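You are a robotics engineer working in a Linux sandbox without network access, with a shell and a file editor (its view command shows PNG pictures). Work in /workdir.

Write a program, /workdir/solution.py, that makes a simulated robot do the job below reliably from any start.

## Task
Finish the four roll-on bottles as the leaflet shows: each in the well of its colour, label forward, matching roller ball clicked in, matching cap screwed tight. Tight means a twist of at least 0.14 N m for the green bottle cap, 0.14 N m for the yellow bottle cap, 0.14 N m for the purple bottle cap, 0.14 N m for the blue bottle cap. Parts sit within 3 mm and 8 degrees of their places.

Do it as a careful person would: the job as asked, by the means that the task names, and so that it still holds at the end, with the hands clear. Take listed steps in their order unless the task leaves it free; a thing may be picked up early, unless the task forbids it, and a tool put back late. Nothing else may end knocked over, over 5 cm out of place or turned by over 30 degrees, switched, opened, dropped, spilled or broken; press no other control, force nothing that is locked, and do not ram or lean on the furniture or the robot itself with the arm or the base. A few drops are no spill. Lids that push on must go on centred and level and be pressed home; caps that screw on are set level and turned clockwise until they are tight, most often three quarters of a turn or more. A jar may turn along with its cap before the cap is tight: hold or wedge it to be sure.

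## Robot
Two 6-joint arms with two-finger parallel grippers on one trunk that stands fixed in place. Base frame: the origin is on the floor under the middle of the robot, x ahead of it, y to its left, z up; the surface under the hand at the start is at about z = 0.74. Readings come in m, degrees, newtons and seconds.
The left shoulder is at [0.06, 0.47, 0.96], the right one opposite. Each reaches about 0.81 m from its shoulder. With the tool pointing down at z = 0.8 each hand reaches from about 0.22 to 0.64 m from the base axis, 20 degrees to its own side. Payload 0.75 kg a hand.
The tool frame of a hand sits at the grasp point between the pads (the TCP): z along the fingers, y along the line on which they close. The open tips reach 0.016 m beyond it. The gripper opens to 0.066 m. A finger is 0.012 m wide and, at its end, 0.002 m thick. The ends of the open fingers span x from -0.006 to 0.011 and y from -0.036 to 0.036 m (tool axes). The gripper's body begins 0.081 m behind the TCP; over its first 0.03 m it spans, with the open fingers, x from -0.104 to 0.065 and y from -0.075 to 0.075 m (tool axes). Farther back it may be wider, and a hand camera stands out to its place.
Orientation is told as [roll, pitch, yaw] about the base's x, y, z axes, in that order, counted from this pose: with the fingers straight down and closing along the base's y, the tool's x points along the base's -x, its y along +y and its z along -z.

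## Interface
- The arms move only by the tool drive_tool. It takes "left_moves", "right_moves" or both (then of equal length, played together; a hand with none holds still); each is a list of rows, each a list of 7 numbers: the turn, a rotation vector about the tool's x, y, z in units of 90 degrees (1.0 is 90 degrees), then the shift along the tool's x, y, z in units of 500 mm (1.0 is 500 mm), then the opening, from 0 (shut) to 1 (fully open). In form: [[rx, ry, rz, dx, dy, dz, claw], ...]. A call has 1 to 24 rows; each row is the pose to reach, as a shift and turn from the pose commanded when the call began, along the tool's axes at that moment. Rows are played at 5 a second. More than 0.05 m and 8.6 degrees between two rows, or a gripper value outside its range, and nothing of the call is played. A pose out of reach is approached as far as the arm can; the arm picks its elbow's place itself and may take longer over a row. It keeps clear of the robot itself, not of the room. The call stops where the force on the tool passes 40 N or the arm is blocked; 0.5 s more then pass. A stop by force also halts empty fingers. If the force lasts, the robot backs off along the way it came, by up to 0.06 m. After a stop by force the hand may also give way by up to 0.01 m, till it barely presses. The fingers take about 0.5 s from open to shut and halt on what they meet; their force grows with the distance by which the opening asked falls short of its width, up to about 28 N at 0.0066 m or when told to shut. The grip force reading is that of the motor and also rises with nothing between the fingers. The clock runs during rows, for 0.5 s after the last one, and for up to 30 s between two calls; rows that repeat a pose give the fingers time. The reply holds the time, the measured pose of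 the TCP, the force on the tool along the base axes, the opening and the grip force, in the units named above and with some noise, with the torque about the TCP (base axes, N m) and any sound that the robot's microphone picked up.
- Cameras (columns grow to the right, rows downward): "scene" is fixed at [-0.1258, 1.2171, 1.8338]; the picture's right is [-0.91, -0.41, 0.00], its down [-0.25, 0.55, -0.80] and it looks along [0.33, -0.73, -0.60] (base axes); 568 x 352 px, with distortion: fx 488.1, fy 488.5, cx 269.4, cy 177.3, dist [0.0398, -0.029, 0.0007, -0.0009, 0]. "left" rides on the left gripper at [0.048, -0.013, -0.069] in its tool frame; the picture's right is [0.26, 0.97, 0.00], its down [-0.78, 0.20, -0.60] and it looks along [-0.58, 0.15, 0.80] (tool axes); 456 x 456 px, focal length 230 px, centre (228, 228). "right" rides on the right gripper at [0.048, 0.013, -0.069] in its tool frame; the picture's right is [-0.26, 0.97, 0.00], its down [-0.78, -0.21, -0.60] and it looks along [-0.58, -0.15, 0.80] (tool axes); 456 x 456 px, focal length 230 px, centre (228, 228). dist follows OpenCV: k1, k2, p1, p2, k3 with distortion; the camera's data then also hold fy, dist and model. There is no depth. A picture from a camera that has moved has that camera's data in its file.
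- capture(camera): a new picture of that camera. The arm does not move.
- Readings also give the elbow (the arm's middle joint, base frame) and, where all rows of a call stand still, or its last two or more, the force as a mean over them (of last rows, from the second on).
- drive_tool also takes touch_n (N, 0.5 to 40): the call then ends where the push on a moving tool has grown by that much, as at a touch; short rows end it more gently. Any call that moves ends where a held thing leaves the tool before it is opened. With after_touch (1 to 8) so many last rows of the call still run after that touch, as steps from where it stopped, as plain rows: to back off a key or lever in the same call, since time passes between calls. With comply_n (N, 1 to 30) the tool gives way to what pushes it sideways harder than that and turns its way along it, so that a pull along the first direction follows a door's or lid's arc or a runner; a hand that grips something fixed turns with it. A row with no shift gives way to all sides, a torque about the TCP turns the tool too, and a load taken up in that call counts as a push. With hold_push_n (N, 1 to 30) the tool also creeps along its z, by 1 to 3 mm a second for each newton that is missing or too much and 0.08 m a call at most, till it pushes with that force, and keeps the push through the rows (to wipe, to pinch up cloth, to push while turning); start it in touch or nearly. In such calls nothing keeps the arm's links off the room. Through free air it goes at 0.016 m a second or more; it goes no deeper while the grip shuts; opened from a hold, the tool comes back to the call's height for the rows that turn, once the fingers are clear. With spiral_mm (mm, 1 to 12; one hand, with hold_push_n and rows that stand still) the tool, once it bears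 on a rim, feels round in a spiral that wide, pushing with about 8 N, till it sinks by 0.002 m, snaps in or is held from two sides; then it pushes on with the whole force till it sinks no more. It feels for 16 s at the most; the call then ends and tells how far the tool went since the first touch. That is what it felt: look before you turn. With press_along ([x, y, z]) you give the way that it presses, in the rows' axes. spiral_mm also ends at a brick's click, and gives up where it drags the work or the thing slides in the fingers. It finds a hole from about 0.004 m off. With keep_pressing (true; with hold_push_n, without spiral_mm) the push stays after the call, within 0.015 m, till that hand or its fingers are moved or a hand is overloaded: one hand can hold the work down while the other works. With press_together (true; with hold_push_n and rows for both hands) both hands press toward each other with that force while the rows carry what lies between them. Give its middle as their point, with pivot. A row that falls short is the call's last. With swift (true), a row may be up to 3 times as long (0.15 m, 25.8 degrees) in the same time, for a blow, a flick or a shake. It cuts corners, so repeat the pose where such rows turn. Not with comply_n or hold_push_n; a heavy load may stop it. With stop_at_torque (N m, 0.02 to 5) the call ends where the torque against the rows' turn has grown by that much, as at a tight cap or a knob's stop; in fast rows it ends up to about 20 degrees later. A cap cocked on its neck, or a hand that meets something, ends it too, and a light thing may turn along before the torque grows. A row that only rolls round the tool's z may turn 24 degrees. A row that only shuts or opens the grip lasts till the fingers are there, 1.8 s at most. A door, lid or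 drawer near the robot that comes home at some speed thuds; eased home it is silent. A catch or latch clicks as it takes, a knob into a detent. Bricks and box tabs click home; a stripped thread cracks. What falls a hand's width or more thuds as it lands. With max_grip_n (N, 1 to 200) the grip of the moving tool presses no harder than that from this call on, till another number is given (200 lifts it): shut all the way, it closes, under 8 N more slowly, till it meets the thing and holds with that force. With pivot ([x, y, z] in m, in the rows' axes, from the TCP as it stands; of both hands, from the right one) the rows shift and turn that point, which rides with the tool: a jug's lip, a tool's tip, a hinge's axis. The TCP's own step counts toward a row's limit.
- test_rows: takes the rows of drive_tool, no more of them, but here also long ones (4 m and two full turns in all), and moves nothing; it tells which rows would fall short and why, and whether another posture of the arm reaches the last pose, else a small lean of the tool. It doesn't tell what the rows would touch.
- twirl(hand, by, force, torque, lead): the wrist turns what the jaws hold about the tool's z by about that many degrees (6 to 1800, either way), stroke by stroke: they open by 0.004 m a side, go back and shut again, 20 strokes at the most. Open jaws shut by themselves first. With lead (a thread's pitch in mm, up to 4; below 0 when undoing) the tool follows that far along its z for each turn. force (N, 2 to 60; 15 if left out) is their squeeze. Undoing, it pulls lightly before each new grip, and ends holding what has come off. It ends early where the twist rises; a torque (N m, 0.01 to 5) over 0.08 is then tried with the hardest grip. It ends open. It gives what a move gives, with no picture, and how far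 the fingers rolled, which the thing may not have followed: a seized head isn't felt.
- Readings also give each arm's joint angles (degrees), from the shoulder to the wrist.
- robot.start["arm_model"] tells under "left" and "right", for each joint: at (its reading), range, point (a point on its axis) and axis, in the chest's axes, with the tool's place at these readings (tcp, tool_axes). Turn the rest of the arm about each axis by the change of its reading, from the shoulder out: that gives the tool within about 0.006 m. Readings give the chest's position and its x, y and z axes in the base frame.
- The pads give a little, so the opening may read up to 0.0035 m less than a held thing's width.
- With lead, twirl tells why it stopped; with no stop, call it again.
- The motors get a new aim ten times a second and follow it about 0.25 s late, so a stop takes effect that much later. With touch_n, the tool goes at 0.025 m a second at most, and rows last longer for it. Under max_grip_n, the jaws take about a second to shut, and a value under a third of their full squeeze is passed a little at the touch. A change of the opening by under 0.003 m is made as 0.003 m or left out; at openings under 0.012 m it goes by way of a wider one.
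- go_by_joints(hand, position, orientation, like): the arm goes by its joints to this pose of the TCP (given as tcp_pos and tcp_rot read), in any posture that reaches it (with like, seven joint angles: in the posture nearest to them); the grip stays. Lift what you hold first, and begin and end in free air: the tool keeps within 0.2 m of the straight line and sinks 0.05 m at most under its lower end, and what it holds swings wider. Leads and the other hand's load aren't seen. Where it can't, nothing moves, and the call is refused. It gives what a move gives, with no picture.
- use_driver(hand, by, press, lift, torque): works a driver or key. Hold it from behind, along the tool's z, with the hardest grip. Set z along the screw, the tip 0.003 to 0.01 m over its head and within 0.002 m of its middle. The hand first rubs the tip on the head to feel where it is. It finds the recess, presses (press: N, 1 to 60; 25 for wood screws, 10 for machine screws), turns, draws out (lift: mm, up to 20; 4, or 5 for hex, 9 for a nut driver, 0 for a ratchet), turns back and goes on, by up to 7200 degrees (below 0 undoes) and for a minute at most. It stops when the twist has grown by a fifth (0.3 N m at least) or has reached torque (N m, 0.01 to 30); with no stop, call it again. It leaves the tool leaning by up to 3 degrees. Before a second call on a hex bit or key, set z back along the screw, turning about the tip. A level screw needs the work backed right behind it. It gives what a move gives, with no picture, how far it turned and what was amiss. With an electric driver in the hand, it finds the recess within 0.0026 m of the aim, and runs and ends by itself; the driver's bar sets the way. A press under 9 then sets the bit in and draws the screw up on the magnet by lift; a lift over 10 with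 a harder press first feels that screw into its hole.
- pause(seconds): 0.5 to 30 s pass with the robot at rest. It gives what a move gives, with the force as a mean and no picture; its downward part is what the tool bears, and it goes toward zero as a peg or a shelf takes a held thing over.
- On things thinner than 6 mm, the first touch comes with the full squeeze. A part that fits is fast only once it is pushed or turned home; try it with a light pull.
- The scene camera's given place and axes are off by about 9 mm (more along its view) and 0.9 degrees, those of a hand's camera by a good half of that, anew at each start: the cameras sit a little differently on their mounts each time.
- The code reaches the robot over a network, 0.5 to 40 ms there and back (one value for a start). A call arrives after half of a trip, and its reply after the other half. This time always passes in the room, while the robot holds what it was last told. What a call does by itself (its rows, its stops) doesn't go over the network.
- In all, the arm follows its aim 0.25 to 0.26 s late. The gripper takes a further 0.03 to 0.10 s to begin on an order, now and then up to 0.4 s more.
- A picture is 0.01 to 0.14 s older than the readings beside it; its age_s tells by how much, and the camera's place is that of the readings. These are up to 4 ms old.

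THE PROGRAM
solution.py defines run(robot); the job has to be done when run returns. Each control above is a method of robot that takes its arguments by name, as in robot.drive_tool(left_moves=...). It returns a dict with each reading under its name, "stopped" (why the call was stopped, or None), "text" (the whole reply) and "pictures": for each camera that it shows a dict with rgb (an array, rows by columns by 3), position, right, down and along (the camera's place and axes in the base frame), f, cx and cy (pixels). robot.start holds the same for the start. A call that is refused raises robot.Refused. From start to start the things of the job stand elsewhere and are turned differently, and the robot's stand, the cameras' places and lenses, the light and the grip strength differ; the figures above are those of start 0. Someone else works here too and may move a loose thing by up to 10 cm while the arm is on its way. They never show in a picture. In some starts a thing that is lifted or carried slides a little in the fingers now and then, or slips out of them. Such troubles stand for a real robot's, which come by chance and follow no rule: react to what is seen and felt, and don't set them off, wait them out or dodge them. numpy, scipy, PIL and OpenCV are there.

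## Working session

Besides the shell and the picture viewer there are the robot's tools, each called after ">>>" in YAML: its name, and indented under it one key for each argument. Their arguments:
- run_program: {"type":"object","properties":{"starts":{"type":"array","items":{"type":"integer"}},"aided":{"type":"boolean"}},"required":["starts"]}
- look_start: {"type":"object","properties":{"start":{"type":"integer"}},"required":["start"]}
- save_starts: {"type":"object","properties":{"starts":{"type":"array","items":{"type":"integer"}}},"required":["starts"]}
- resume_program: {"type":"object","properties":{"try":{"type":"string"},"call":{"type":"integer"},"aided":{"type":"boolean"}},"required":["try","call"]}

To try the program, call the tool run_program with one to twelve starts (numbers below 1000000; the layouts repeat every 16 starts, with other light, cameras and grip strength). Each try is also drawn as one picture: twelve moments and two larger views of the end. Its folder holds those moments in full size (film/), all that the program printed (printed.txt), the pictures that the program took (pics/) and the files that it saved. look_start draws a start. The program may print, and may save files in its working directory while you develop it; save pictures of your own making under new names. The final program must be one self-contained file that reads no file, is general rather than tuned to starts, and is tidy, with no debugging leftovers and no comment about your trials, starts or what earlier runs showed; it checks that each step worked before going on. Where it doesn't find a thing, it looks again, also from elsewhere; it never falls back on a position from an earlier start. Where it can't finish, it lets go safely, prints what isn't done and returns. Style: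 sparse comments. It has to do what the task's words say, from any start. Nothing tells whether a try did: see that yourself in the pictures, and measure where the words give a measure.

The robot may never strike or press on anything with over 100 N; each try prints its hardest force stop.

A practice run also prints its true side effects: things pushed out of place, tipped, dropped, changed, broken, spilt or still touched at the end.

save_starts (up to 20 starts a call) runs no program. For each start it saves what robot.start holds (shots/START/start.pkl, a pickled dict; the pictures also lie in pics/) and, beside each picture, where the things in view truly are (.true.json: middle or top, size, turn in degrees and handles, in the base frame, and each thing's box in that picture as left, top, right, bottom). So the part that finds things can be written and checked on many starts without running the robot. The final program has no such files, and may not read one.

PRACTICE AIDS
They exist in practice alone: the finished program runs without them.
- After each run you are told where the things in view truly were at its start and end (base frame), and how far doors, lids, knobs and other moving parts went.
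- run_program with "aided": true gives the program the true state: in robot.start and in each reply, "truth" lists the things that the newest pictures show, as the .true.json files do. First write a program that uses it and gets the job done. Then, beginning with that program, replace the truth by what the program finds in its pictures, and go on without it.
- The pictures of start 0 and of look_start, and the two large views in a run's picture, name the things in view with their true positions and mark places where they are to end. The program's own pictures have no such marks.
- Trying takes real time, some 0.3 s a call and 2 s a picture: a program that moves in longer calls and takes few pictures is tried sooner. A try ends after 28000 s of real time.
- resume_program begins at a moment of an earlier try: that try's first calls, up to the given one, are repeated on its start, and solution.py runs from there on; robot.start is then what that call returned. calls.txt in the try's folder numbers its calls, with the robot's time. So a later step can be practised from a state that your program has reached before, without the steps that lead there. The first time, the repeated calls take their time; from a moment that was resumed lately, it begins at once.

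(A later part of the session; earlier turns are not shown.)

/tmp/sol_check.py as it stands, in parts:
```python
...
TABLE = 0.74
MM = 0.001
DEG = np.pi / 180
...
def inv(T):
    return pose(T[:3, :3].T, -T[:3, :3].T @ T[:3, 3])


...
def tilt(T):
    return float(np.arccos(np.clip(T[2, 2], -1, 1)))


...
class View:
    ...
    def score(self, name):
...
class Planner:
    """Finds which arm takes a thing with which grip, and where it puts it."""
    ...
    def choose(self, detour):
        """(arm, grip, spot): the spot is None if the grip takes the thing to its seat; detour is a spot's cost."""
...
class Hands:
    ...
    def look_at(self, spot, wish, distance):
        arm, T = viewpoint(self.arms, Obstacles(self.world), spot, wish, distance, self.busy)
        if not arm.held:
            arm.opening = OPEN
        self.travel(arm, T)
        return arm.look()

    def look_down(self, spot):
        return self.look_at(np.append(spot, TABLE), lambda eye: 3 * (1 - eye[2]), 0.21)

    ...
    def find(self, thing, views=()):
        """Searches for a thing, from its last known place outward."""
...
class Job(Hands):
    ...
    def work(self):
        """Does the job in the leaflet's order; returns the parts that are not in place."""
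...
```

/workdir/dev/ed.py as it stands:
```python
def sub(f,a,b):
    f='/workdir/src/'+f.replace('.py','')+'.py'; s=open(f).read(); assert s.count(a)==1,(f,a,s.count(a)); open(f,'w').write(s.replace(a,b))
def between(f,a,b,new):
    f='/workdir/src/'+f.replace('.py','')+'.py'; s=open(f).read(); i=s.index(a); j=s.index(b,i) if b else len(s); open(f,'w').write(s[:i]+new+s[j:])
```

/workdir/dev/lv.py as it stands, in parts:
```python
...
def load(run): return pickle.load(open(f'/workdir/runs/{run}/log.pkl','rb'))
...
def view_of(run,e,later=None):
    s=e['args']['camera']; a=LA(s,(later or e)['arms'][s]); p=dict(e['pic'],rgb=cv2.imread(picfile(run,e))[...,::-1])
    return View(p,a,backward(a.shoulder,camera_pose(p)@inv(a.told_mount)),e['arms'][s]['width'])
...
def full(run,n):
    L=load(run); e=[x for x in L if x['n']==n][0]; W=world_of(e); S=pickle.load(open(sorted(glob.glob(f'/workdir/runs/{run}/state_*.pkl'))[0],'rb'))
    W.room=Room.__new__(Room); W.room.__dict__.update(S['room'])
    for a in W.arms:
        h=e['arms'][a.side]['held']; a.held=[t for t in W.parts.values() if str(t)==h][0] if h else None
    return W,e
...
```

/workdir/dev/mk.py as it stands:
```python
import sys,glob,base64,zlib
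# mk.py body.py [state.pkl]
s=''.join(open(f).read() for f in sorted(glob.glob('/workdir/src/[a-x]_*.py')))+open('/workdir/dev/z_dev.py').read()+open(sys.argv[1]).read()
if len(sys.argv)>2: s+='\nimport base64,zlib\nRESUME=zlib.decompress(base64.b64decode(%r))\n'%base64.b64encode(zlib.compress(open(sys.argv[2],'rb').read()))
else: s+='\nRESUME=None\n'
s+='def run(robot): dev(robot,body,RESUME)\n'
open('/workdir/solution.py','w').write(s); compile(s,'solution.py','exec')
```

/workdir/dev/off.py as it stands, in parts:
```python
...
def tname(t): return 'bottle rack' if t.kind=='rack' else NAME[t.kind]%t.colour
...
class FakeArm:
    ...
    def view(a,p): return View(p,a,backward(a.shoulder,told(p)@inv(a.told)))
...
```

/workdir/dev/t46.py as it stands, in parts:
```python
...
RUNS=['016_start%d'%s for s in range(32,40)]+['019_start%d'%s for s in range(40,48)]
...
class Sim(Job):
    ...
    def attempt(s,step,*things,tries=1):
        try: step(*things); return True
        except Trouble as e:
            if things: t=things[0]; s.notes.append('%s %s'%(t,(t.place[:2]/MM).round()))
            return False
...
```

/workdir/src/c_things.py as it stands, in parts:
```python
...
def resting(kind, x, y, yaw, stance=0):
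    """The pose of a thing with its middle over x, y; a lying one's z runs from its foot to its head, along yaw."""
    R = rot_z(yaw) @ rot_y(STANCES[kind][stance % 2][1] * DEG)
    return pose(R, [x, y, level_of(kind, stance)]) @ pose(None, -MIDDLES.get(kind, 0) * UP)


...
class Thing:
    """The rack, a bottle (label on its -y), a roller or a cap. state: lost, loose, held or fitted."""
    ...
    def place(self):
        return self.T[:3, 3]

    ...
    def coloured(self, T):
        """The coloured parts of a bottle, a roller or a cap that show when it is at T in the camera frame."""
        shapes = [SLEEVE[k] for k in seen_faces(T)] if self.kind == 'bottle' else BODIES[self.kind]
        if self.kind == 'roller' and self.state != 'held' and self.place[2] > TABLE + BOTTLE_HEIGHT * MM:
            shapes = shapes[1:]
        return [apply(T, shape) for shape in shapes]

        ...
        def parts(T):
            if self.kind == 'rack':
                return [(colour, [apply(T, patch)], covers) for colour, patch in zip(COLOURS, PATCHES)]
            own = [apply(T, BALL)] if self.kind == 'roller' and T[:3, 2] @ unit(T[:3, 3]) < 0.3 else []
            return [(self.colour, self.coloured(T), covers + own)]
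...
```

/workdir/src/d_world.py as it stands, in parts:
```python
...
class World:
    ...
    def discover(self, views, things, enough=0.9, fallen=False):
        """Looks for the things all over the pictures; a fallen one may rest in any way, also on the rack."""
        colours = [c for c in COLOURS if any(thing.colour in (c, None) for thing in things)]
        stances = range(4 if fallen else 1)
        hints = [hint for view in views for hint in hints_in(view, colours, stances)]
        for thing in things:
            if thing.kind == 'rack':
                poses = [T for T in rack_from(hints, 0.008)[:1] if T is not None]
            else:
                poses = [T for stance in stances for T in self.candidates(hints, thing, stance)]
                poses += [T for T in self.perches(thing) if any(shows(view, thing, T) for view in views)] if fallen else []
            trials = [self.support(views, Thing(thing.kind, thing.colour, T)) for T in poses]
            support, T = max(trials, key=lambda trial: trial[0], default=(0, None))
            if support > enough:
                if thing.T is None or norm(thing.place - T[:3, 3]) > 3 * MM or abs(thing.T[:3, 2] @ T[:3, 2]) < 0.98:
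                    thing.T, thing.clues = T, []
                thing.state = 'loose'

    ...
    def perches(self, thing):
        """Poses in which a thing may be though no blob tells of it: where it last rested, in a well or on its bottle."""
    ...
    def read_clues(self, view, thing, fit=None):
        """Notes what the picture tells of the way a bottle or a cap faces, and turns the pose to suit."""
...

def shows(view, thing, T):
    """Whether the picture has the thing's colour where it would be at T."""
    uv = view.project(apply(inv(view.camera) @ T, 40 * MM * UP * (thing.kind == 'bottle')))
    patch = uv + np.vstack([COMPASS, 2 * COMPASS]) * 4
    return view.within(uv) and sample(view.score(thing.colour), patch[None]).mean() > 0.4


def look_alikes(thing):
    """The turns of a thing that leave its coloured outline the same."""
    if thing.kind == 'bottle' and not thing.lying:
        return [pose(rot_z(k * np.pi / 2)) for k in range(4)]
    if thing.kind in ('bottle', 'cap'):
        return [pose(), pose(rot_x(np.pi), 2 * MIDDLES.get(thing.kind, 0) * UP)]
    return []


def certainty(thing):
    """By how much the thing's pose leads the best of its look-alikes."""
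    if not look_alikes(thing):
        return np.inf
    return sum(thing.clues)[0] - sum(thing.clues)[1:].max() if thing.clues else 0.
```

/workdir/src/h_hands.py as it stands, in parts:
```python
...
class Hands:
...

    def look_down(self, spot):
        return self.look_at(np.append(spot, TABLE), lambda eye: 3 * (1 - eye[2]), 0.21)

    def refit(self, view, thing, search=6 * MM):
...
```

```bash
cd /workdir && export OMP_NUM_THREADS=1; cat > dev/t70.py <<'EOF'
# plan the whole job on the 16 real layouts
exec(open('/workdir/dev/t46.py').read().split("if __name__=='__main__':\n    a,n")[0])
for run in RUNS:
    W,e=full(run,49); S=pickle.load(open(sorted(glob.glob(f'/workdir/runs/{run}/state_*.pkl'),key=lambda f:int(f.split('_')[-1][:-4]))[0],'rb'))
    for t,d in zip([W.rack,*W.parts.values()],S['things']): t.__dict__.update(d)
    J=Sim(W); J.notes=[]; u=J.work(); print(run,len(u),J.notes,J.moves,'%.1f'%J.worst,flush=True)
EOF
python3 dev/t70.py > /tmp/a.txt 2>&1 &
cat runs/024_start52/printed.txt | cut -c1-600 | head -40; wait; cat /tmp/a.txt
```

```text
=find_all 48 =make_room 48 
DROP green bottle way #58 at [445. 124.] h 80 the green bottle slipped out of the fingers
<find green bottle 63..96 lost [445. 124. 848.] tilt 0 true (array([445., 127., 787.]), 0)> the green bottle cannot be found
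<find green bottle 99..133 lost [445. 124. 848.] tilt 0 true (array([445., 127., 787.]), 0)> the green bottle cannot be found

DROP yellow bottle way #147 at [524. 148.] h 73 the yellow bottle slipped out of the fingers
<find yellow bottle 152..154 loose [523. 148. 768.] tilt 0 true (array([524., 149., 777.]), 0)> =yb 181 =pb 209 
DROP blue bottle way #219 at [446. -43.] h 79 the blue bottle slipped out of the fingers
<find blue bottle 224..260 lost [446. -41. 845.] tilt 0 true (array([448., -23., 792.]), 42)> the blue bottle cannot be found
<find blue bottle 263..299 lost [446. -41. 845.] tilt 0 true (array([448., -23., 792.]), 42)> the blue bottle cannot be found
<find green bottle 302..335 lost [445. 124. 848.] tilt 0 true (array([445., 127., 787.]), 0)> the green bottle cannot be found
<find green bottle 338..372 lost [445. 124. 848.] tilt 0 true (array([445., 127., 787.]), 0)> the green bottle cannot be found
<find green bottle 375..409 lost [445. 124. 848.] tilt 0 true (array([445., 127., 787.]), 0)> the green bottle cannot be found
<find blue bottle 412..447 lost [446. -41. 845.] tilt 0 true (array([448., -23., 792.]), 42)> the blue bottle cannot be found
<find blue bottle 450..486 lost [446. -41. 845.] tilt 0 true (array([448., -23., 792.]), 42)> the blue bottle cannot be found
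<find blue bottle 489..525 lost [446. -41. 845.] tilt 0 true (array([448., -23., 792.]), 42)> the blue bottle cannot be found
[#539 in row 20 (right hand): the held thing left the tool; the comm] the yellow roller slipped out of the fingers
<find yellow roller 540..543 loose [245. -77. 749.] tilt 95 true (array([246., -77., 749.]), 95)> 
DROP yellow roller lift #552 at [246. -78.] h 20 the yellow roller slipped out of the fingers
<find yellow roller 554..556 loose [246. -77. 749.] tilt 95 true (array([247., -78., 749.]), 95)> =yr 579 
DROP purple roller way #590 at [424. -45.] h 123 the purple roller slipped out of the fingers
<find purple roller 595..631 lost [425. -43. 874.] tilt 61 true (array([417., -39., 781.]), 95)> the purple roller cannot be found
<find purple roller 634..670 lost [425. -43. 874.] tilt 61 true (array([417., -39., 781.]), 95)> the purple roller cannot be found
<find purple roller 673..709 lost [425. -43. 874.] tilt 61 true (array([417., -39., 781.]), 95)> the purple roller cannot be found
<find purple roller 712..748 lost [425. -43. 874.] tilt 61 true (array([417., -39., 781.]), 95)> the purple roller cannot be found
<find purple roller 751..787 lost [425. -43. 874.] tilt 61 true (array([417., -39., 781.]), 95)> the purple roller cannot be found
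=yc 892 undone ['green bottle', 'blue bottle', 'green roller', 'purple roller', 'blue roller', 'green cap', 'purple cap', 'blue cap']
016_start32 0 [] 6 0.6
Traceback (most recent call last):
  File "/workdir/dev/t70.py", line 6, in <module>
    J=Sim(W); J.notes=[]; u=J.work(); print(run,len(u),J.notes,J.moves,'%.1f'%J.worst,flush=True)
                            ~~~~~~^^
  File "/workdir/src/i_job.py", line 245, in work
    if thing and thing.kind == kind and self.attempt(step, thing):
                                        ~~~~~~~~~~~~^^^^^^^^^^^^^
  File "<string>", line 31, in attempt
  File "<string>", line 26, in fit_
  File "/workdir/src/h_hands.py", line 250, in fetch
    self.find(thing)
    ~~~~~~~~~^^^^^^^
  File "/workdir/src/h_hands.py", line 91, in find
    views.append(self.look_down(spot))
                 ~~~~~~~~~~~~~~^^^^^^
  File "/workdir/src/h_hands.py", line 71, in look_down
    return self.look_at(np.append(spot, TABLE), lambda eye: 3 * (1 - eye[2]), 0.21)
           ~~~~~~~~~~~~^^^^^^^^^^^^^^^^^^^^^^^^^^^^^^^^^^^^^^^^^^^^^^^^^^^^^^^^^^^^
  File "/workdir/src/h_hands.py", line 67, in look_at
    self.travel(arm, T)
    ~~~~~~~~~~~^^^^^^^^
  File "/workdir/src/h_hands.py", line 49, in travel
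    if not arm.in_step:
           ^^^^^^^^^^^
AttributeError: 'LA' object has no attribute 'in_step'
```

```bash
cd /workdir && export OMP_NUM_THREADS=1; sed -i 's/    J=Sim(W); J.notes=\[\]; u=J.work()/    J=Sim(W); J.find=lambda t: (_ for _ in ()).throw(Trouble()); J.notes=[]; u=J.work()/' dev/t70.py; sed -i "s/if things: t=things\[0\]; s.notes.append('%s %s'%(t,(t.place\[:2\]\/MM).round()))/if things: t=things[0]; s.notes.append('%s %s'%(t,t.T is not None and (t.place[:2]\/MM).round()))/" dev/t46.py
python3 dev/t70.py > /tmp/a.txt 2>&1 &
cat > dev/t71.py <<'EOF'
# replay find() offline on logged pictures: t71.py run name n0
exec(open('/workdir/dev/lv.py').read().split("if __name__")[0])
np.set_printoptions(precision=1,suppress=True)
run=sys.argv[1]; L=load(run)
for spec in sys.argv[2:]:
    col,kind,n0=spec.split(':'); n0=int(n0); caps=[e for e in L if e['name']=='capture' and e['n']>n0][:5]
    W,e=full(run,caps[0]['n']); t=W.parts[kind,col]; t.T=resting(kind,*t.place[:2],0); t.state='lost'; t.clues=[]; V=[]
    for e in caps:
        V.append(view_of(run,e)); t0=time.time(); W.discover(V[-4:],[t],.6,fallen=True)
        if t.state=='loose':
            for v in V: W.read_clues(v,t)
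            break
    x=[x for q in L if q['n']<=e['n'] for x in q['reply'].get('truth') or [] if x['name']==tname(t)][-1]
    print(spec,'views',len(V),t.state,t.middle/MM,'tilt %.0f yaw %.0f'%(tilt(t.T)/DEG,t.yaw/DEG),'cert %.1f'%certainty(t),'true',np.array(x['centre'])/MM,x['tilt'],x['yaw'],'%.1fs'%(time.time()-t0))
    try:
        arm,grip,spot=Planner(W,t).choose(2.5); print('    plan',arm.side,grip.family,'%.1f'%grip.cost,spot is not None)
    except Trouble as z: print('   ',z)
EOF
python3 dev/t71.py 024_start52 green:bottle:63 yellow:bottle:152 blue:bottle:224 yellow:roller:540 yellow:roller:554 purple:roller:595; cat runs/024_start5[34]/printed.txt | cut -c1-300; wait; cat /tmp/a.txt
```

```text
green:bottle:63 views 5 lost [444.5 124.3 768.4] tilt 0 yaw 0 cert 0.0 true [445. 127. 787.] 0 -89.0 1.7s
    plan left None 3.0 True
yellow:bottle:152 views 1 loose [525.1 146.9 768.4] tilt 0 yaw 180 cert 1.3 true [524. 149. 777.] 0 178.0 0.1s
    plan left (1, 5) 0.0 False
blue:bottle:224 views 1 loose [446.8 -29.  788. ] tilt 42 yaw -89 cert 2.0 true [448. -23. 792.] 42 -89.0 0.3s
    plan right (2, 10) 0.0 False
yellow:roller:540 views 1 loose [245.4 -76.9 748.6] tilt 95 yaw 74 cert inf true [246. -77. 749.] 95 159.0 0.1s
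    plan left (0, -35) 2.9 False
yellow:roller:554 views 1 loose [246.1 -77.  748.6] tilt 95 yaw 75 cert inf true [247. -78. 749.] 95 160.0 0.1s
    plan left (0, -35) 2.9 False
purple:roller:595 views 1 loose [416.2 -39.3 780.8] tilt 95 yaw 140 cert inf true [417. -39. 781.] 95 -131.0 0.1s
    plan right (0, -35) 2.9 False
=find_all 48 =make_room 63 =gb 95 
DROP yellow bottle way #108 at [408.  50.] h 62 the yellow bottle slipped out of the fingers
<find yellow bottle 110..119 loose [370.  13. 755.] tilt 90 true (array([368.,   9., 755.]), 90)> <find yellow bottle 140..144 loose [347. 139. 755.] tilt 90 true (array([350., 150., 755.]), 90)> the yellow bottle slipped out of the fingers
<find yellow bottle 152..156 loose [368. 128. 755.] tilt 90 true (array([374., 137., 755.]), 90)> the yellow bottle has turned in the fingers
the yellow bottle does not go onto its seat
=yb 265 =pb 295 
DROP blue bottle lift #303 at [378. 207.] h 18 =bb 328 <find green roller 331..364 lost [323. 204. 749.] tilt 95 true (array([115., 111.,  54.]), 95)> the green roller cannot be found
<find green roller 367..401 lost [323. 204. 749.] tilt 95 true (array([115., 111.,  54.]), 95)> the green roller cannot be found
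<find green roller 404..438 lost [323. 204. 749.] tilt 95 true (array([115., 111.,  54.]), 95)> the green roller cannot be found

DROP yellow roller lift #450 at [534. 265.] h 29 the yellow roller slipped out of the fingers
<find yellow roller 452..454 loose [535. 264. 749.] tilt 95 true (array([535., 267., 749.]), 95)> =yr 494 
DROP purple roller way #505 at [401. 303.] h 137 the purple roller slipped out of the fingers
<find purple roller 510..512 loose [434. 259. 749.] tilt 95 true (array([434., 262., 749.]), 95)> =pr 549 
DROP blue roller way #560 at [515. 161.] h 112 the blue roller slipped out of the fingers
<find blue roller 565..567 loose [560. 217. 749.] tilt 95 true (array([561., 220., 749.]), 95)> =br 607 <find green roller 607..640 lost [323. 204. 749.] tilt 95 true (array([115., 111.,  54.]), 95)> the green roller cannot be found
<find green roller 643..677 lost [323. 204. 749.] tilt 95 true (array([115., 111.,  54.]), 95)> the green roller cannot be found
<find green roller 680..714 lost [323. 204. 749.] tilt 95 true (array([115., 111.,  54.]), 95)> the green roller cannot be found
<find yellow cap 719..723 loose [341. 199. 752.] tilt 90 true (array([341., 202., 753.]), 90)> =yc 797 =pc 874 <find blue cap 876..876 loose [342.  40. 752.] tilt 90 true (array([345.,  42., 753.]), 90)> 
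DROP blue cap way #887 at [449.  68.] h 144 the blue cap slipped out of the fingers
<find blue cap 892..931 lost [449.  69. 906.] tilt 44 true (array([ 358., -246.,   13.]), 90)> the blue cap cannot be found
<find blue cap 934..974 lost [449.  69. 906.] tilt 44 true (array([ 358., -246.,   13.]), 90)> the blue cap cannot be found
<find blue cap 977..1017 lost [449.  69. 906.] tilt 44 true (array([ 358., -246.,   13.]), 90)> the blue cap cannot be found
<find blue cap 1020..1060 lost [449.  69. 906.] tilt 44 true (array([ 358., -246.,   13.]), 90)> the blue cap cannot be found
<find blue cap 1063..1103 lost [449.  69. 906.] tilt 44 true (array([ 358., -246.,   13.]), 90)> the blue cap cannot be found
undone ['green roller', 'green cap', 'blue cap']
=find_all 48 =make_room 48 =gb 73 
DROP yellow bottle way #86 at [537. 222.] h 73 the yellow bottle slipped out of the fingers
<find yellow bottle 91..95 loose [537. 221. 768.] tilt 0 true (array([534., 221., 777.]), 0)> =yb 127 =pb 155 
DROP blue bottle way #175 at [484. 120.] h 107 the blue bottle slipped out of the fingers
<find blue bottle 180..182 loose [414.  97. 755.] tilt 90 true (array([402.,  96., 755.]), 90)> [#190 in row 1 (left hand): the force on the tool passed its limit a] stopped in row 1 (left hand): the force on the tool passed its limit at 46 N (the readings are from after the stop); the commanded pos
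[#201 in row 3 (left hand): the force on the tool passed its limit a] stopped in row 3 (left hand): the force on the tool passed its limit at 40 N (the readings are from after the stop); the commanded pose is now the measured one
no way to reach the blue bottle
no way to reach the blue bottle
no way to reach the blue bottle
<find green roller 218..218 loose [ 457. -105.  749.] tilt 95 true (array([ 454., -104.,  749.]), 95)> the green roller has moved
=gr 250 =yr 291 =pr 316 
DROP green cap lift #328 at [ 350. -161.] h 25 the green cap slipped out of the fingers
<find green cap 330..332 loose [ 312. -198.  752.] tilt 90 true (array([ 308., -197.,  753.]), 90)> =gc 408 =yc 497 =pc 589 undone ['blue bottle', 'blue roller', 'blue cap']
016_start32 0 [] 6 0.6
016_start33 3 ['yellow bottle False', 'yellow bottle False'] 3 1.9
016_start34 0 [] 1 3.9
016_start35 0 [] 6 3.6
016_start36 0 [] 5 1.6
016_start37 0 [] 4 4.6
016_start38 0 [] 3 5.1
016_start39 0 [] 6 6.7
019_start40 0 [] 4 1.5
019_start41 0 [] 3 4.3
019_start42 0 [] 5 3.6
019_start43 0 [] 6 11.7
019_start44 0 [] 5 1.0
019_start45 0 [] 3 2.2
019_start46 0 [] 3 4.6
019_start47 0 [] 5 1.2
```

```bash
cd /workdir && export OMP_NUM_THREADS=1; python3 dev/t71.py 024_start53 yellow:bottle:110 yellow:bottle:140 yellow:bottle:152 yellow:roller:452 purple:roller:510 blue:roller:565 yellow:cap:719;  python3 dev/t71.py 024_start54 yellow:bottle:91 blue:bottle:180 green:cap:330; python3 dev/lv.py 024_start52 63 75 p
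```

```text
yellow:bottle:110 views 4 loose [370.4  13.3 755. ] tilt 90 yaw -113 cert 4.9 true [368.   9. 755.] 90 15.0 0.6s
    plan right None 0.5 True
yellow:bottle:140 views 2 loose [347.  139.4 755. ] tilt 90 yaw 72 cert 3.8 true [350. 150. 755.] 90 -108.0 0.2s
    plan left None 1.5 True
yellow:bottle:152 views 1 loose [367.9 128.3 755. ] tilt 90 yaw 49 cert 1.8 true [374. 137. 755.] 90 -76.0 0.2s
    plan left None 4.0 True
yellow:roller:452 views 1 loose [534.8 263.9 748.6] tilt 95 yaw 158 cert inf true [535. 267. 749.] 95 103.0 0.1s
    plan left (1, 0) 0.0 True
purple:roller:510 views 1 loose [434.  259.2 748.6] tilt 95 yaw -42 cert inf true [434. 262. 749.] 95 -18.0 0.1s
    plan left (0, 0) 0.0 True
blue:roller:565 views 1 loose [560.4 217.4 748.6] tilt 95 yaw -104 cert inf true [561. 220. 749.] 95 161.0 0.2s
    plan left (1, -25) 0.0 True
yellow:cap:719 views 1 loose [341.2 198.9 752.5] tilt 90 yaw 113 cert 0.0 true [341. 202. 753.] 90 -157.0 0.2s
    plan left (0, -35) 0.5 False
yellow:bottle:91 views 2 loose [538.2 221.  768.4] tilt 0 yaw 0 cert 0.0 true [534. 221. 777.] 0 144.0 0.2s
    plan left (0, 5) 0.0 False
blue:bottle:180 views 1 loose [413.7  96.8 755. ] tilt 90 yaw -176 cert 1.7 true [402.  96. 755.] 90 94.0 0.2s
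    plan left None 4.6 True
green:cap:330 views 1 loose [ 312.  -198.4  752.5] tilt 90 yaw 44 cert 0.0 true [ 308. -197.  753.] 90 -45.0 0.1s
    plan right (0, -35) 0.0 False
```

View /workdir/v/a.png

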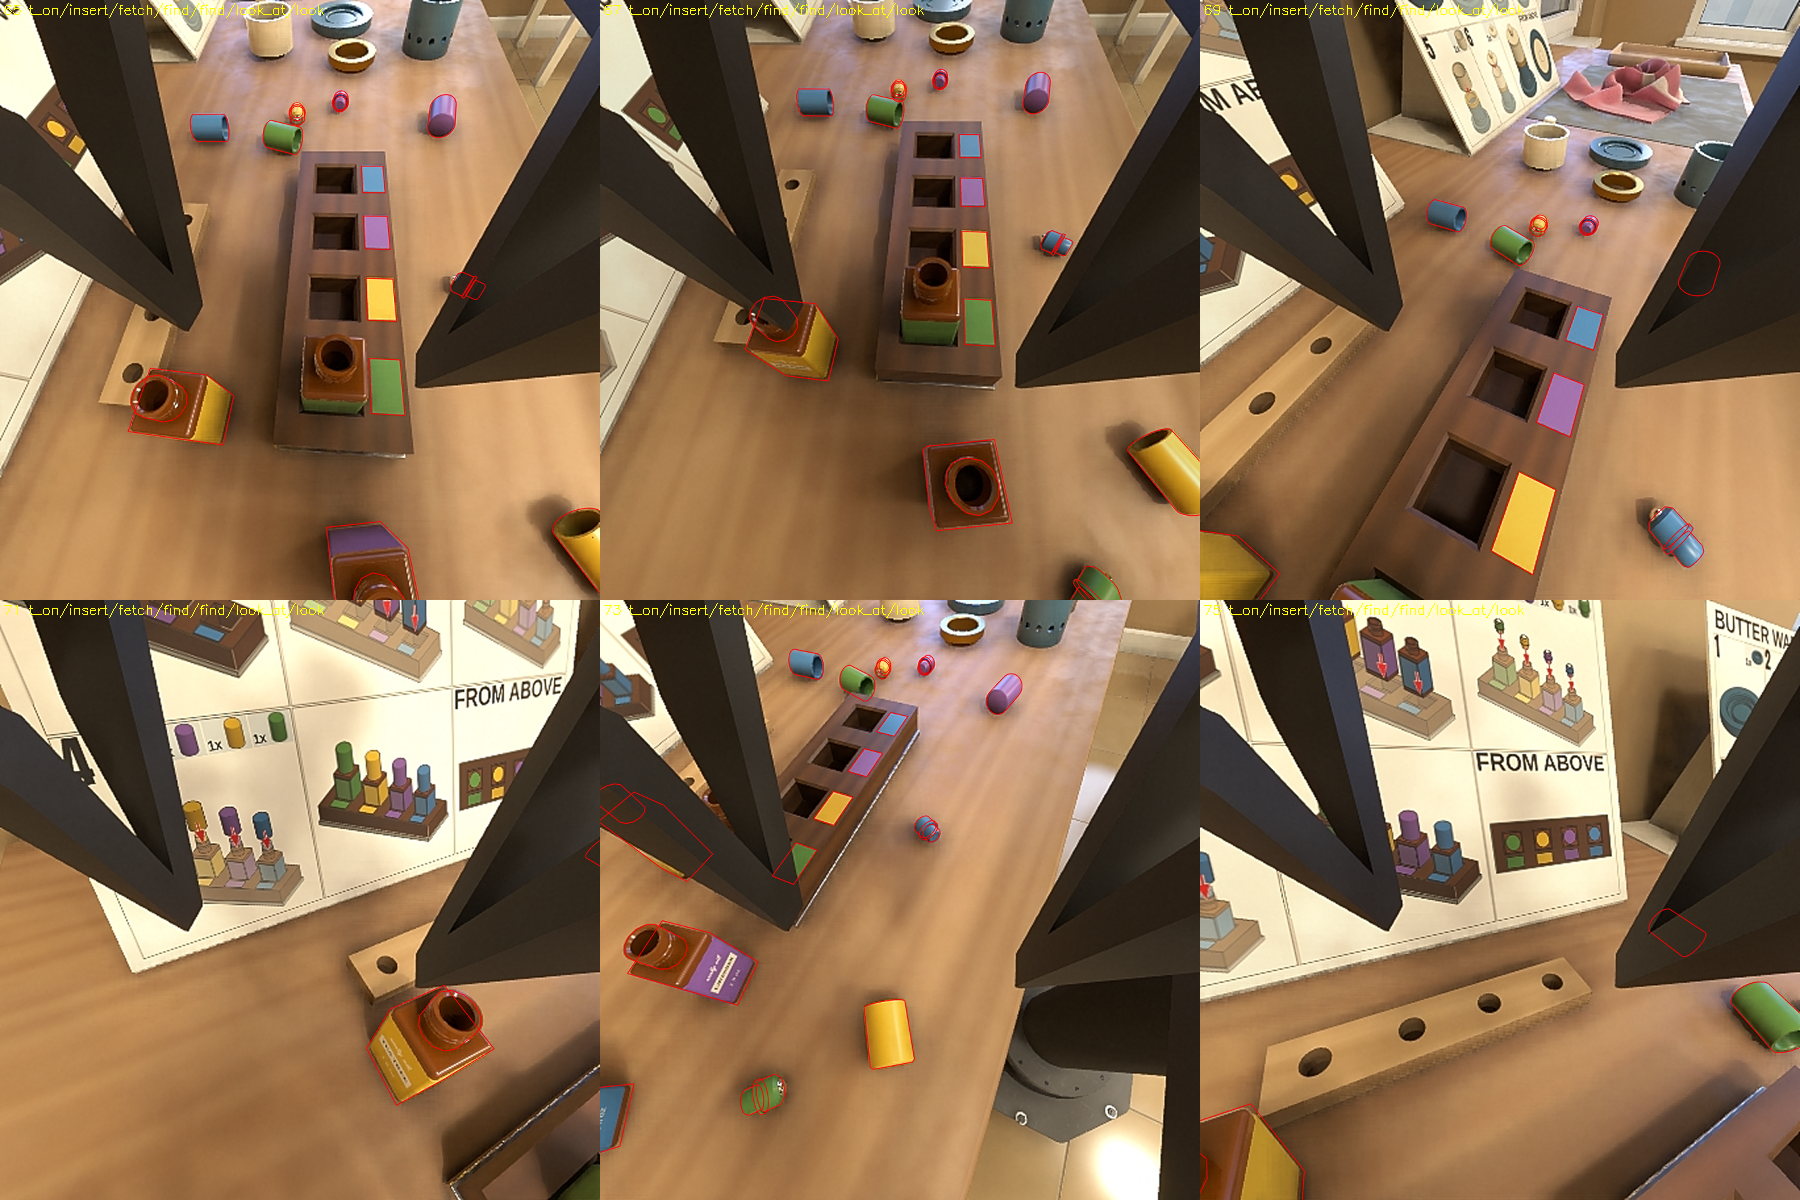

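```bash
cd /workdir && python3 - <<'EOF'
exec(open('dev/ed.py').read())
between('d_world','def shows(view, thing, T):','def look_alikes','''def shows(view, thing):
    """Whether the picture has the thing's colour where it should be."""
    mask = view.mask(thing.coloured(inv(view.camera) @ thing.T))
    return mask.sum() > 40 and view.score(thing.colour)[mask].mean() > 0.3


''')
sub('d_world','''                poses += [T for T in self.perches(thing) if any(shows(view, thing, T) for view in views)] if fallen else []
''','''                poses += [T for T in (self.perches(thing) if fallen else [])
                          if any(shows(view, Thing(thing.kind, thing.colour, T)) for view in views)]
''')
sub('h_hands','''    def look_down(self, spot):
        return self.look_at(np.append(spot, TABLE), lambda eye: 3 * (1 - eye[2]), 0.21)
''','''    def look_down(self, spot):
        return self.look_at(np.append(spot, TABLE), lambda eye: 4 * abs(eye[2] - 0.88), 0.21)
''')
EOF
python3 dev/t71.py 024_start52 green:bottle:63 green:bottle:99 green:bottle:302 blue:bottle:224 blue:bottle:412
```

```text
green:bottle:63 views 1 loose [444.8 126.6 778.4] tilt 0 yaw -89 cert 0.0 true [445. 127. 787.] 0 -89.0 0.3s
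    plan left (0, 0) 0.0 False
green:bottle:99 views 1 loose [444.7 125.8 778.4] tilt 0 yaw -89 cert 0.0 true [445. 127. 787.] 0 -89.0 0.3s
    plan left (0, 0) 0.0 False
green:bottle:302 views 3 loose [444.4 125.9 778.4] tilt 0 yaw -90 cert 0.0 true [445. 127. 787.] 0 -89.0 1.2s
    plan left (0, 0) 0.0 False
blue:bottle:224 views 1 loose [446.8 -29.  788. ] tilt 42 yaw -89 cert 2.0 true [448. -23. 792.] 42 -89.0 0.7s
    plan right (2, 10) 0.0 False
blue:bottle:412 views 1 loose [447.  -29.9 788. ] tilt 42 yaw 91 cert 0.0 true [448. -23. 792.] 42 -89.0 0.8s
    plan left (2, 15) 0.0 False
```

```bash
cd /workdir && rm -rf dev/src_023 && cp -r src dev/src_023 && sed -i 's/^SEED,P_LIFT,P_WAY,KINDS=.*/SEED,P_LIFT,P_WAY,KINDS=0,.2,.3,("bottle","roller","cap")/' dev/b10.py && python3 dev/mk.py dev/b10.py
```

```text
(no output)
```

>>> run_program:
  starts: [52,54,55]
  aided: true

```text
start 52: the program ran to its end; ended at 1471 s after 892 calls; force stops 0; side effects: none; picture: runs/025_start52/film.png
truly, at the start (base frame, m): bottle rack middle [0.441, 0.044, 0.756], turned -89.0 degrees; green roll-on bottle middle [0.543, 0.237, 0.777], turned -94.0 degrees; yellow roll-on bottle middle [0.524, 0.148, 0.777], turned 178.0 degrees; purple roll-on bottle middle [0.426, 0.211, 0.777], turned -79.0 degrees; blue roll-on bottle middle [0.442, 0.306, 0.777], turned -58.0 degrees; green roller ball insert middle [0.358, 0.253, 0.748], turned 155.0 degrees; green bottle cap middle [0.503, -0.119, 0.752], turned 161.0 degrees; yellow roller ball insert middle [0.492, -0.164, 0.749], turned 96.0 degrees; yellow bottle cap middle [0.309, 0.197, 0.752], turned -56.0 degrees; purple roller ball insert middle [0.446, -0.188, 0.749], turned -93.0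 degrees; purple bottle cap middle [0.342, -0.155, 0.752], turned -100.0 degrees; blue roller ball insert middle [0.349, 0.044, 0.748], turned -103.0 degrees; blue bottle cap middle [0.582, -0.133, 0.752], turned -180.0 degrees; roller holder middle [0.575, 0.06, 0.746], turned -90.0 degrees; warmer chimney middle [0.34, -0.32, 0.767], turned -90.0 degrees; brass collar middle [0.435, -0.285, 0.747], turned -90.0 degrees
truly, at the end (base frame, m): bottle rack middle [0.44, 0.044, 0.756], turned -89.0 degrees; green roll-on bottle middle [0.444, 0.127, 0.787], turned -90.0 degrees; yellow roll-on bottle middle [0.446, 0.072, 0.787], turned -87.0 degrees; purple roll-on bottle middle [0.447, 0.017, 0.787], turned -89.0 degrees; blue roll-on bottle middle [0.448, -0.038, 0.787], turned -87.0 degrees; green bottle cap middle [0.444, 0.127, 0.825], turned 164.0 degrees; yellow bottle cap middle [0.446, 0.072, 0.825], turned -180.0 degrees; purple bottle cap middle [0.447, 0.017, 0.825], turned 177.0 degrees; blue bottle cap middle [0.448, -0.038, 0.825], turned -163.0 degrees; tea light middle [0.33, -0.41, 0.748], turned -90.0 degrees; warmer chimney middle [0.34, -0.32, 0.767], turned -90.0 degrees; warmer base middle [0.45, -0.39, 0.747], turned -90.0 degrees; brass collar middle [0.435, -0.285, 0.747], turned -90.0 degrees; melting cup middle [0.54, -0.315, 0.762], turned -90.0 degrees; melting cup lid middle [0.565, -0.41, 0.755], turned -90.0 degrees
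rue (array([454., 130., 800.]), 17)> <find green bottle 86..90 loose [449. 129. 795.] tilt 18 true (array([454., 130., 800.]), 17)> the green bottle has moved
<find green bottle 92..94 loose [446. 126. 778.] tilt 0 true (array([454., 130., 800.]), 17)> the green bottle has moved
<find green bottle 97..130 lost [446. 126. 778.] tilt 0 true (array([454., 130., 800.]), 17)> the green bottle cannot be found
<find green bottle 133..136 loose [449. 129. 795.] tilt 18 true (array([454., 130., 800.]), 17)> =gb 164 
DROP yellow bottle way #174 at [524. 146.] h 104 the yellow bottle slipped out of the fingers
<find yellow bottle 179..181 loose [525. 146. 768.] tilt 0 true (array([524., 147., 777.]), 0)> the yellow bottle slipped out of the fingers
<find yellow bottle 194..196 loose [526. 145. 768.] tilt 0 true (array([526., 143., 777.]), 0)> =yb 226 =pb 256 
DROP blue bottle way #266 at [446. -39.] h 81 the blue bottle slipped out of the fingers
<find blue bottle 271..273 loose [447. -39. 778.] tilt 0 true (array([449., -38., 787.]), 0)> =bb 300 =gr 324 
DROP yellow roller lift #333 at [ 492. -167.] h 26 the yellow roller slipped out of the fingers
<find yellow roller 335..339 loose [ 493. -168.  749.] tilt 95 true (array([ 494., -166.,  749.]), 95)> =yr 379 
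DROP purple roller way #391 at [ 472. -116.] h 84 the purple roller slipped out of the fingers
<find purple roller 396..398 loose [ 467. -120.  749.] tilt 95 true (array([ 468., -119.,  749.]), 95)> the purple roller has moved
=pr 441 
DROP blue roller way #469 at [348.  -0.] h 108 the blue roller slipped out of the fingers
<find blue roller 474..478 loose [364. -32. 749.] tilt 95 true (array([364., -31., 749.]), 95)> <find purple cap 480..480 loose [ 341. -155.  752.] tilt 90 true (array([ 342., -155.,  752.]), 90)> =br 504 
DROP green cap lift #515 at [ 506. -118.] h 27 the green cap slipped out of the fingers
<find green cap 517..521 loose [ 469. -111.  752.] tilt 90 true (array([ 471., -111.,  753.]), 90)> <find blue cap 523..523 loose [ 581. -135.  752.] tilt 90 true (array([ 582., -133.,  752.]), 90)> =gc 613 
DROP yellow cap way #627 at [368. 210.] h 40 the yellow cap slipped out of the fingers
<find yellow cap 629..631 loose [368. 210. 752.] tilt 90 true (array([368., 210., 753.]), 90)> =yc 705 =pc 788 
DROP blue cap lift #798 at [ 577. -136.] h 17 the blue cap slipped out of the fingers
<find blue cap 800..802 loose [ 570. -136.  752.] tilt 90 true (array([ 571., -134.,  752.]), 90)> =bc 891 undone []

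start 54: the program ran to its end; ended at 1243 s after 765 calls; force stops 0; side effects: none; picture: runs/025_start54/film.png
truly, at the start (base frame, m): bottle rack middle [0.455, 0.042, 0.756], turned 0.0 degrees; green roll-on bottle middle [0.528, 0.167, 0.777], turned -11.0 degrees; yellow roll-on bottle middle [0.534, 0.221, 0.777], turned 144.0 degrees; purple roll-on bottle middle [0.407, 0.148, 0.777], turned 34.0 degrees; blue roll-on bottle middle [0.392, 0.201, 0.777], turned 84.0 degrees; green roller ball insert middle [0.507, -0.127, 0.748], turned 51.0 degrees; green bottle cap middle [0.347, -0.159, 0.752], turned -136.0 degrees; yellow roller ball insert middle [0.546, -0.075, 0.749], turned 19.0 degrees; yellow bottle cap middle [0.461, -0.048, 0.752], turned -131.0 degrees; purple roller ball insert middle [0.59, -0.151, 0.749], turned -63.0 degrees; purple bottle cap middle [0.41, -0.273, 0.752], turned 148.0 degrees; blue roller ball insert middle [0.358, -0.255, 0.748], turned -76.0 degrees; blue bottle cap middle [0.51, -0.242, 0.752], turned 172.0 degrees; warmer chimney middle [0.39, -0.37, 0.767], turned -90.0 degrees; brass collar middle [0.485, -0.335, 0.747], turned -90.0 degrees; roller holder middle [0.625, 0.01, 0.746], turned -90.0 degrees
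truly, at the end (base frame, m): bottle rack middle [0.456, 0.041, 0.756], turned 0.0 degrees; green roll-on bottle middle [0.373, 0.047, 0.787], turned -2.0 degrees; yellow roll-on bottle middle [0.428, 0.047, 0.787], turned -1.0 degrees; purple roll-on bottle middle [0.483, 0.047, 0.787], turned 0.0 degrees; blue roll-on bottle middle [0.538, 0.048, 0.787], turned 1.0 degrees; green bottle cap middle [0.373, 0.047, 0.825], turned 179.0 degrees; yellow bottle cap middle [0.428, 0.047, 0.825], turned -76.0 degrees; purple bottle cap middle [0.483, 0.047, 0.825], turned -93.0 degrees; blue bottle cap middle [0.538, 0.048, 0.825], turned -118.0 degrees; warmer chimney middle [0.39, -0.37, 0.767], turned -90.0 degrees; tea light middle [0.38, -0.46, 0.748], turned -90.0 degrees; warmer base middle [0.5, -0.44, 0.747], turned -90.0 degrees; brass collar middle [0.485, -0.335, 0.747], turned -90.0 degrees; melting cup middle [0.59, -0.365, 0.762], turned -90.0 degrees; melting cup lid middle [0.615, -0.46, 0.755], turned -90.0 degrees
=find_all 48 =make_room 48 =gb 76 
DROP yellow bottle way #89 at [536. 223.] h 72 the yellow bottle slipped out of the fingers
<find yellow bottle 94..96 loose [538. 222. 768.] tilt 0 true (array([533., 222., 777.]), 0)> <find yellow bottle 98..98 loose [538. 222. 768.] tilt 0 true (array([533., 222., 777.]), 0)> =yb 137 =pb 163 <find blue bottle 174..176 loose [395. 201. 768.] tilt 0 true (array([392., 201., 777.]), 0)> 
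DROP blue bottle way #188 at [484. 120.] h 107 the blue bottle slipped out of the fingers
<find blue bottle 193..195 loose [456. 154. 755.] tilt 90 true (array([448., 160., 755.]), 90)> =bb 242 =gr 282 =yr 324 =pr 349 
DROP blue roller lift #357 at [ 365. -256.] h 20 the blue roller slipped out of the fingers
<find blue roller 359..361 loose [ 366. -255.  749.] tilt 95 true (array([ 360., -253.,  749.]), 95)> =br 401 =gc 478 =yc 569 
DROP purple cap lift #580 at [ 418. -274.] h 27 the purple cap slipped out of the fingers
<find purple cap 582..584 loose [ 418. -275.  752.] tilt 90 true (array([ 413., -274.,  753.]), 90)> =pc 663 
DROP blue cap lift #674 at [ 517. -242.] h 21 the blue cap slipped out of the fingers
<find blue cap 676..678 loose [ 516. -244.  752.] tilt 90 true (array([ 510., -241.,  753.]), 90)> =bc 764 undone []

start 55: the program ran to its end; ended at 1300 s after 799 calls; force stops 0; side effects: none; picture: runs/025_start55/film.png
truly, at the start (base frame, m): bottle rack middle [0.454, -0.04, 0.756], turned -90.0 degrees; green roll-on bottle middle [0.575, 0.08, 0.777], turned -107.0 degrees; yellow roll-on bottle middle [0.344, -0.012, 0.777], turned -13.0 degrees; purple roll-on bottle middle [0.501, 0.141, 0.777], turned -31.0 degrees; blue roll-on bottle middle [0.559, 0.176, 0.777], turned 24.0 degrees; green roller ball insert middle [0.526, 0.018, 0.749], turned -38.0 degrees; green bottle cap middle [0.569, -0.248, 0.752], turned 154.0 degrees; yellow roller ball insert middle [0.518, 0.095, 0.749], turned 179.0 degrees; yellow bottle cap middle [0.333, -0.304, 0.752], turned -26.0 degrees; purple roller ball insert middle [0.319, -0.204, 0.749], turned -76.0 degrees; purple bottle cap middle [0.463, -0.272, 0.752],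 turned 77.0 degrees; blue roller ball insert middle [0.403, -0.234, 0.748], turned -152.0 degrees; blue bottle cap middle [0.524, -0.042, 0.752], turned 85.0 degrees; warmer chimney middle [0.34, -0.42, 0.767], turned -90.0 degrees; brass collar middle [0.435, -0.385, 0.747], turned -90.0 degrees; melting cup middle [0.54, -0.415, 0.762], turned -90.0 degrees
truly, at the end (base frame, m): bottle rack middle [0.454, -0.04, 0.756], turned -90.0 degrees; green roll-on bottle middle [0.46, 0.042, 0.787], turned -88.0 degrees; yellow roll-on bottle middle [0.46, -0.013, 0.787], turned -91.0 degrees; purple roll-on bottle middle [0.46, -0.067, 0.787], turned -90.0 degrees; blue roll-on bottle middle [0.46, -0.123, 0.787], turned -92.0 degrees; green bottle cap middle [0.46, 0.042, 0.825], turned -33.0 degrees; yellow roller ball insert middle [0.46, -0.013, 0.828], turned -165.0 degrees; yellow bottle cap middle [0.46, -0.013, 0.825], turned 180.0 degrees; purple bottle cap middle [0.46, -0.067, 0.825], turned 180.0 degrees; blue bottle cap middle [0.46, -0.123, 0.825], turned -57.0 degrees; warmer chimney middle [0.34, -0.42, 0.767], turned -90.0 degrees; tea light middle [0.33, -0.51, 0.748], turned -90.0 degrees; brass collar middle [0.435, -0.385, 0.747], turned -90.0 degrees; warmer base middle [0.45, -0.49, 0.747], turned -90.0 degrees; melting cup middle [0.54, -0.415, 0.762], turned -90.0 degrees; melting cup lid middle [0.565, -0.51, 0.755], turned -90.0 degrees
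]), 0)> [#190 in row 4 (left hand): the held thing left the tool; the comman] the purple bottle slipped out of the fingers
[#192 (left hand): the held thing left the tool; the commanded pose ] <find purple bottle 191..194 loose [452. 175. 755.] tilt 90 true (array([446., 181., 755.]), 90)> <find blue bottle 196..196 loose [560. 176. 768.] tilt 0 true (array([559., 176., 777.]), 0)> <find green roller 196..196 loose [380. 138. 749.] tilt 95 true (array([380., 138., 749.]), 95)> <find yellow roller 196..196 loose [519.  94. 749.] tilt 95 true (array([518.,  95., 749.]), 95)> the purple bottle has turned in the fingers
the purple bottle cannot be held over its seat
=pb 253 
DROP blue bottle lift #265 at [561. 175.] h 18 =bb 303 <find green roller 306..306 loose [408. 193. 749.] tilt 95 true (array([406., 193., 749.]), 95)> the green roller has moved

DROP green roller lift #314 at [404. 194.] h 37 the green roller slipped out of the fingers
<find green roller 316..319 loose [418. 125. 749.] tilt 95 true (array([417., 126., 749.]), 95)> <find yellow roller 321..323 loose [519.  94. 749.] tilt 95 true (array([518.,  95., 749.]), 95)> =gr 349 
DROP yellow roller way #359 at [395.  16.] h 127 the yellow roller slipped out of the fingers
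<find yellow roller 361..363 loose [393.  17. 749.] tilt 95 true (array([392.,  18., 749.]), 95)> =yr 385 =pr 410 
DROP blue roller way #421 at [ 408. -235.] h 129 the blue roller slipped out of the fingers
<find blue roller 426..428 loose [ 408. -235.  749.] tilt 95 true (array([ 405., -234.,  749.]), 95)> =br 452 
DROP green cap way #462 at [ 489. -178.] h 128 the green cap slipped out of the fingers
<find green cap 464..466 loose [ 390. -211.  752.] tilt 90 true (array([ 388., -211.,  753.]), 90)> <find yellow cap 468..468 loose [ 335. -306.  752.] tilt 90 true (array([ 333., -304.,  752.]), 90)> <find purple cap 468..468 loose [ 466. -273.  752.] tilt 90 true (array([ 463., -272.,  752.]), 90)> <find blue cap 468..468 loose [ 384. -255.  752.] tilt 90 true (array([ 382., -254.,  753.]), 90)> <find green cap 470..470 loose [ 390. -211.  752.] tilt 90 true (array([ 388., -211.,  753.]), 90)> <find yellow cap 470..470 loose [ 335. -306.  752.] tilt 90 true (array([ 333., -304.,  752.]), 90)> <find purple cap 470..470 loose [ 466. -273.  752.] tilt 90 true (array([ 463., -272.,  752.]), 90)> =gc 564 =yc 645 =pc 721 <find blue cap 723..725 loose [ 384. -255.  752.] tilt 90 true (array([ 382., -254.,  753.]), 90)> =bc 798 undone []
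```

```bash
cd /workdir && head -c 1500 runs/025_start52/printed.txt; echo; echo ------; head -c 1500 runs/025_start55/printed.txt; echo; python3 dev/lv.py 025_start52 179 200
```

```text
=find_all 48 =make_room 48 
DROP green bottle way #58 at [445. 124.] h 80 the green bottle slipped out of the fingers
<find green bottle 63..65 loose [451. 129. 795.] tilt 18 true (array([454., 130., 800.]), 17)> <find green bottle 71..81 loose [453. 129. 793.] tilt 24 true (array([454., 130., 800.]), 17)> the green bottle has moved
<find green bottle 84..84 loose [450. 125. 795.] tilt 18 true (array([454., 130., 800.]), 17)> <find green bottle 86..90 loose [449. 129. 795.] tilt 18 true (array([454., 130., 800.]), 17)> the green bottle has moved
<find green bottle 92..94 loose [446. 126. 778.] tilt 0 true (array([454., 130., 800.]), 17)> the green bottle has moved
<find green bottle 97..130 lost [446. 126. 778.] tilt 0 true (array([454., 130., 800.]), 17)> the green bottle cannot be found
<find green bottle 133..136 loose [449. 129. 795.] tilt 18 true (array([454., 130., 800.]), 17)> =gb 164 
DROP yellow bottle way #174 at [524. 146.] h 104 the yellow bottle slipped out of the fingers
<find yellow bottle 179..181 loose [525. 146. 768.] tilt 0 true (array([524., 147., 777.]), 0)> the yellow bottle slipped out of the fingers
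<find yellow bottle 194..196 loose [526. 145. 768.] tilt 0 true (array([526., 143., 777.]), 0)> =yb 226 =pb 256 
DROP blue bottle way #266 at [446. -39.] h 81 the blue bottle slipped out of the fingers
<find blue bottle 271..273 loose [447. -39. 778.] tilt 0 true (array([449., -38., 787.]), 0)> =bb 300 =gr 324 
DROP yellow roller lift #333 at [ 492. -167.] 
------
=find_all 48 =make_room 80 <find green bottle 84..87 loose [576.  79. 768.] tilt 0 true (array([575.,  80., 777.]), 0)> =gb 117 
DROP yellow bottle way #128 at [460. -14.] h 54 the yellow bottle slipped out of the fingers
<find yellow bottle 133..135 loose [461. -15. 778.] tilt 0 true (array([460., -13., 787.]), 0)> =yb 164 
DROP purple bottle lift #173 at [502. 142.] h 38 the purple bottle slipped out of the fingers
<find purple bottle 175..177 loose [503. 141. 768.] tilt 0 true (array([502., 142., 777.]), 0)> [#190 in row 4 (left hand): the held thing left the tool; the comman] the purple bottle slipped out of the fingers
[#192 (left hand): the held thing left the tool; the commanded pose ] <find purple bottle 191..194 loose [452. 175. 755.] tilt 90 true (array([446., 181., 755.]), 90)> <find blue bottle 196..196 loose [560. 176. 768.] tilt 0 true (array([559., 176., 777.]), 0)> <find green roller 196..196 loose [380. 138. 749.] tilt 95 true (array([380., 138., 749.]), 95)> <find yellow roller 196..196 loose [519.  94. 749.] tilt 95 true (array([518.,  95., 749.]), 95)> the purple bottle has turned in the fingers
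the purple bottle cannot be held over its seat
=pb 253 
DROP blue bottle lift #265 at [561. 175.] h 18 =bb 303 <find green roller 306..306 loose [408. 193. 749.] tilt 95 true (array([406., 193., 749.]), 95)> the green roller has moved

DROP green roller lift #314 at [404. 194.] h 37 the green roller slipped out of the fingers
<find green roller 316..319 loose [418.
179 l recover/move 2 t289 p [529.3 144.1 164.8] err [ 0.7 -0.4  4.8] 0.2 F [-2.9  1.7 -3. ] Tz 0.02 w33.9 g0 
180 l ert/fetch/find/find/look_down/look_at/travel 6 t291 p [480.9 141.5 127.9] err [-1.1 -0.3 -1.4] 0.3 F [ 8.1 -7.1 -1. ] Tz -0.02 w65.9 g0 
181 LOOK left set_on/insert/fetch/find/find/look_down/look_at/look
182 l set_on/insert/fetch/examine/look_at/travel 24 t297 p [547.5 163.9 147.5] err [-2.5 -2.2 75.3] 7.2 F [-3.5  1.5  0.9] Tz -0.01 w65.9 g0 
183 l set_on/insert/fetch/examine/look_at/travel 7 t299 p [548.4 166.1  72.7] err [-1.5  0.1  0.5] 0.3 F [ 2.4 -1.   2.5] Tz -0.05 w65.9 g0 
184 LOOK left set_on/insert/fetch/examine/look_at/look
185 l set_on/insert/fetch/take/travel 24 t305 p [528.1 146.2 117.9] err [ 0.6  0.2 21.9] 0.4 F [ 5.7 -4.2 -2.6] Tz -0.04 w65.9 g0 
186 l set_on/insert/fetch/take/travel 4 t306 p [526.5 148.1  95. ] err [-0.9  2.1 -1. ] 0.2 F [-1.9  1.3  0.6] Tz 0.00 w65.9 g0 
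187 LOOK left set_on/insert/fetch/take/look
188 l set_on/insert/fetch/take/move 3 t307 p [527.4 146.7  67.7] err [-0.   0.9 -0.2] 0.2 F [ 1.1 -0.7  2. ] Tz 0.04 w43.0 g0 
189 LOOK left set_on/insert/fetch/take/look
190 l set_on/insert/fetch/take/lower/move 3 t309 p [527.1 146.8  53.8] err [-0.4  1.  -0.1] 0.1 F [ 2.8 -1.4  1.8] Tz -0.03 w43.0 g0 
191 l set_on/insert/fetch/take/lower/move 2 t310 p [529.7 145.   46.8] err [ 2.2 -0.9  0.9] 0.1 F [-8.8  6.1  1.2] Tz -0.04 w43.0 g0 
192 l set_on/insert/fetch/take/lower/move 2 t310 p [527.  145.7  44.9] err [-0.5 -0.1 -1. ] 0.3 F [ 9.6 -7.8 -2.5] Tz -0.02 w43.0 g0 
193 l set_on/insert/fetch/take/open_to 1 t311 p [526.5 145.9  44.5] err [-0.9  0.1 -1.4] 0.2 F [10.4 -7.9 -0.9] Tz 0.01 w29.1 g33 
194 l set_on/insert/fetch/take/move 3 t313 p [527.7 145.2  85. ] err [ 0.2 -0.6 -0.9] 0.2 F [ 0.   0.1 -4.6] Tz 0.04 w17.3 g33 
195 l ert/fetch/find/find/look_down/look_at/travel 4 t314 p [483.8 155.6 128.1] err [-0.1 -0.8 -1.2] 0.4 F [ 6.6 -6.  -1.2] Tz 0.01 w65.9 g0 
196 LOOK left set_on/insert/fetch/find/find/look_down/look_at/look
197 l set_on/insert/fetch/examine/look_at/travel 24 t320 p [551.2 166.5  72. ] err [ 0.7  0.9 -0.3] 0.5 F [ 0.9 -0.7  2.5] Tz -0.06 w65.9 g0 
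198 l set_on/insert/fetch/examine/look_at/travel 1 t321 p [551.1 166.5  71.8] err [ 0.6  0.9 -0.4] 0.3 F [ 0.7 -0.8  2.4] Tz -0.13 w65.9 g0 
199 LOOK left set_on/insert/fetch/examine/look_at/look
200 l set_on/insert/fetch/take/travel 24 t326 p [529.9 142.5 119. ] err [ 0.4  0.7 23. ] 0.2 F [ 1.6 -0.4 -2. ] Tz -0.03 w65.9 g0 
```

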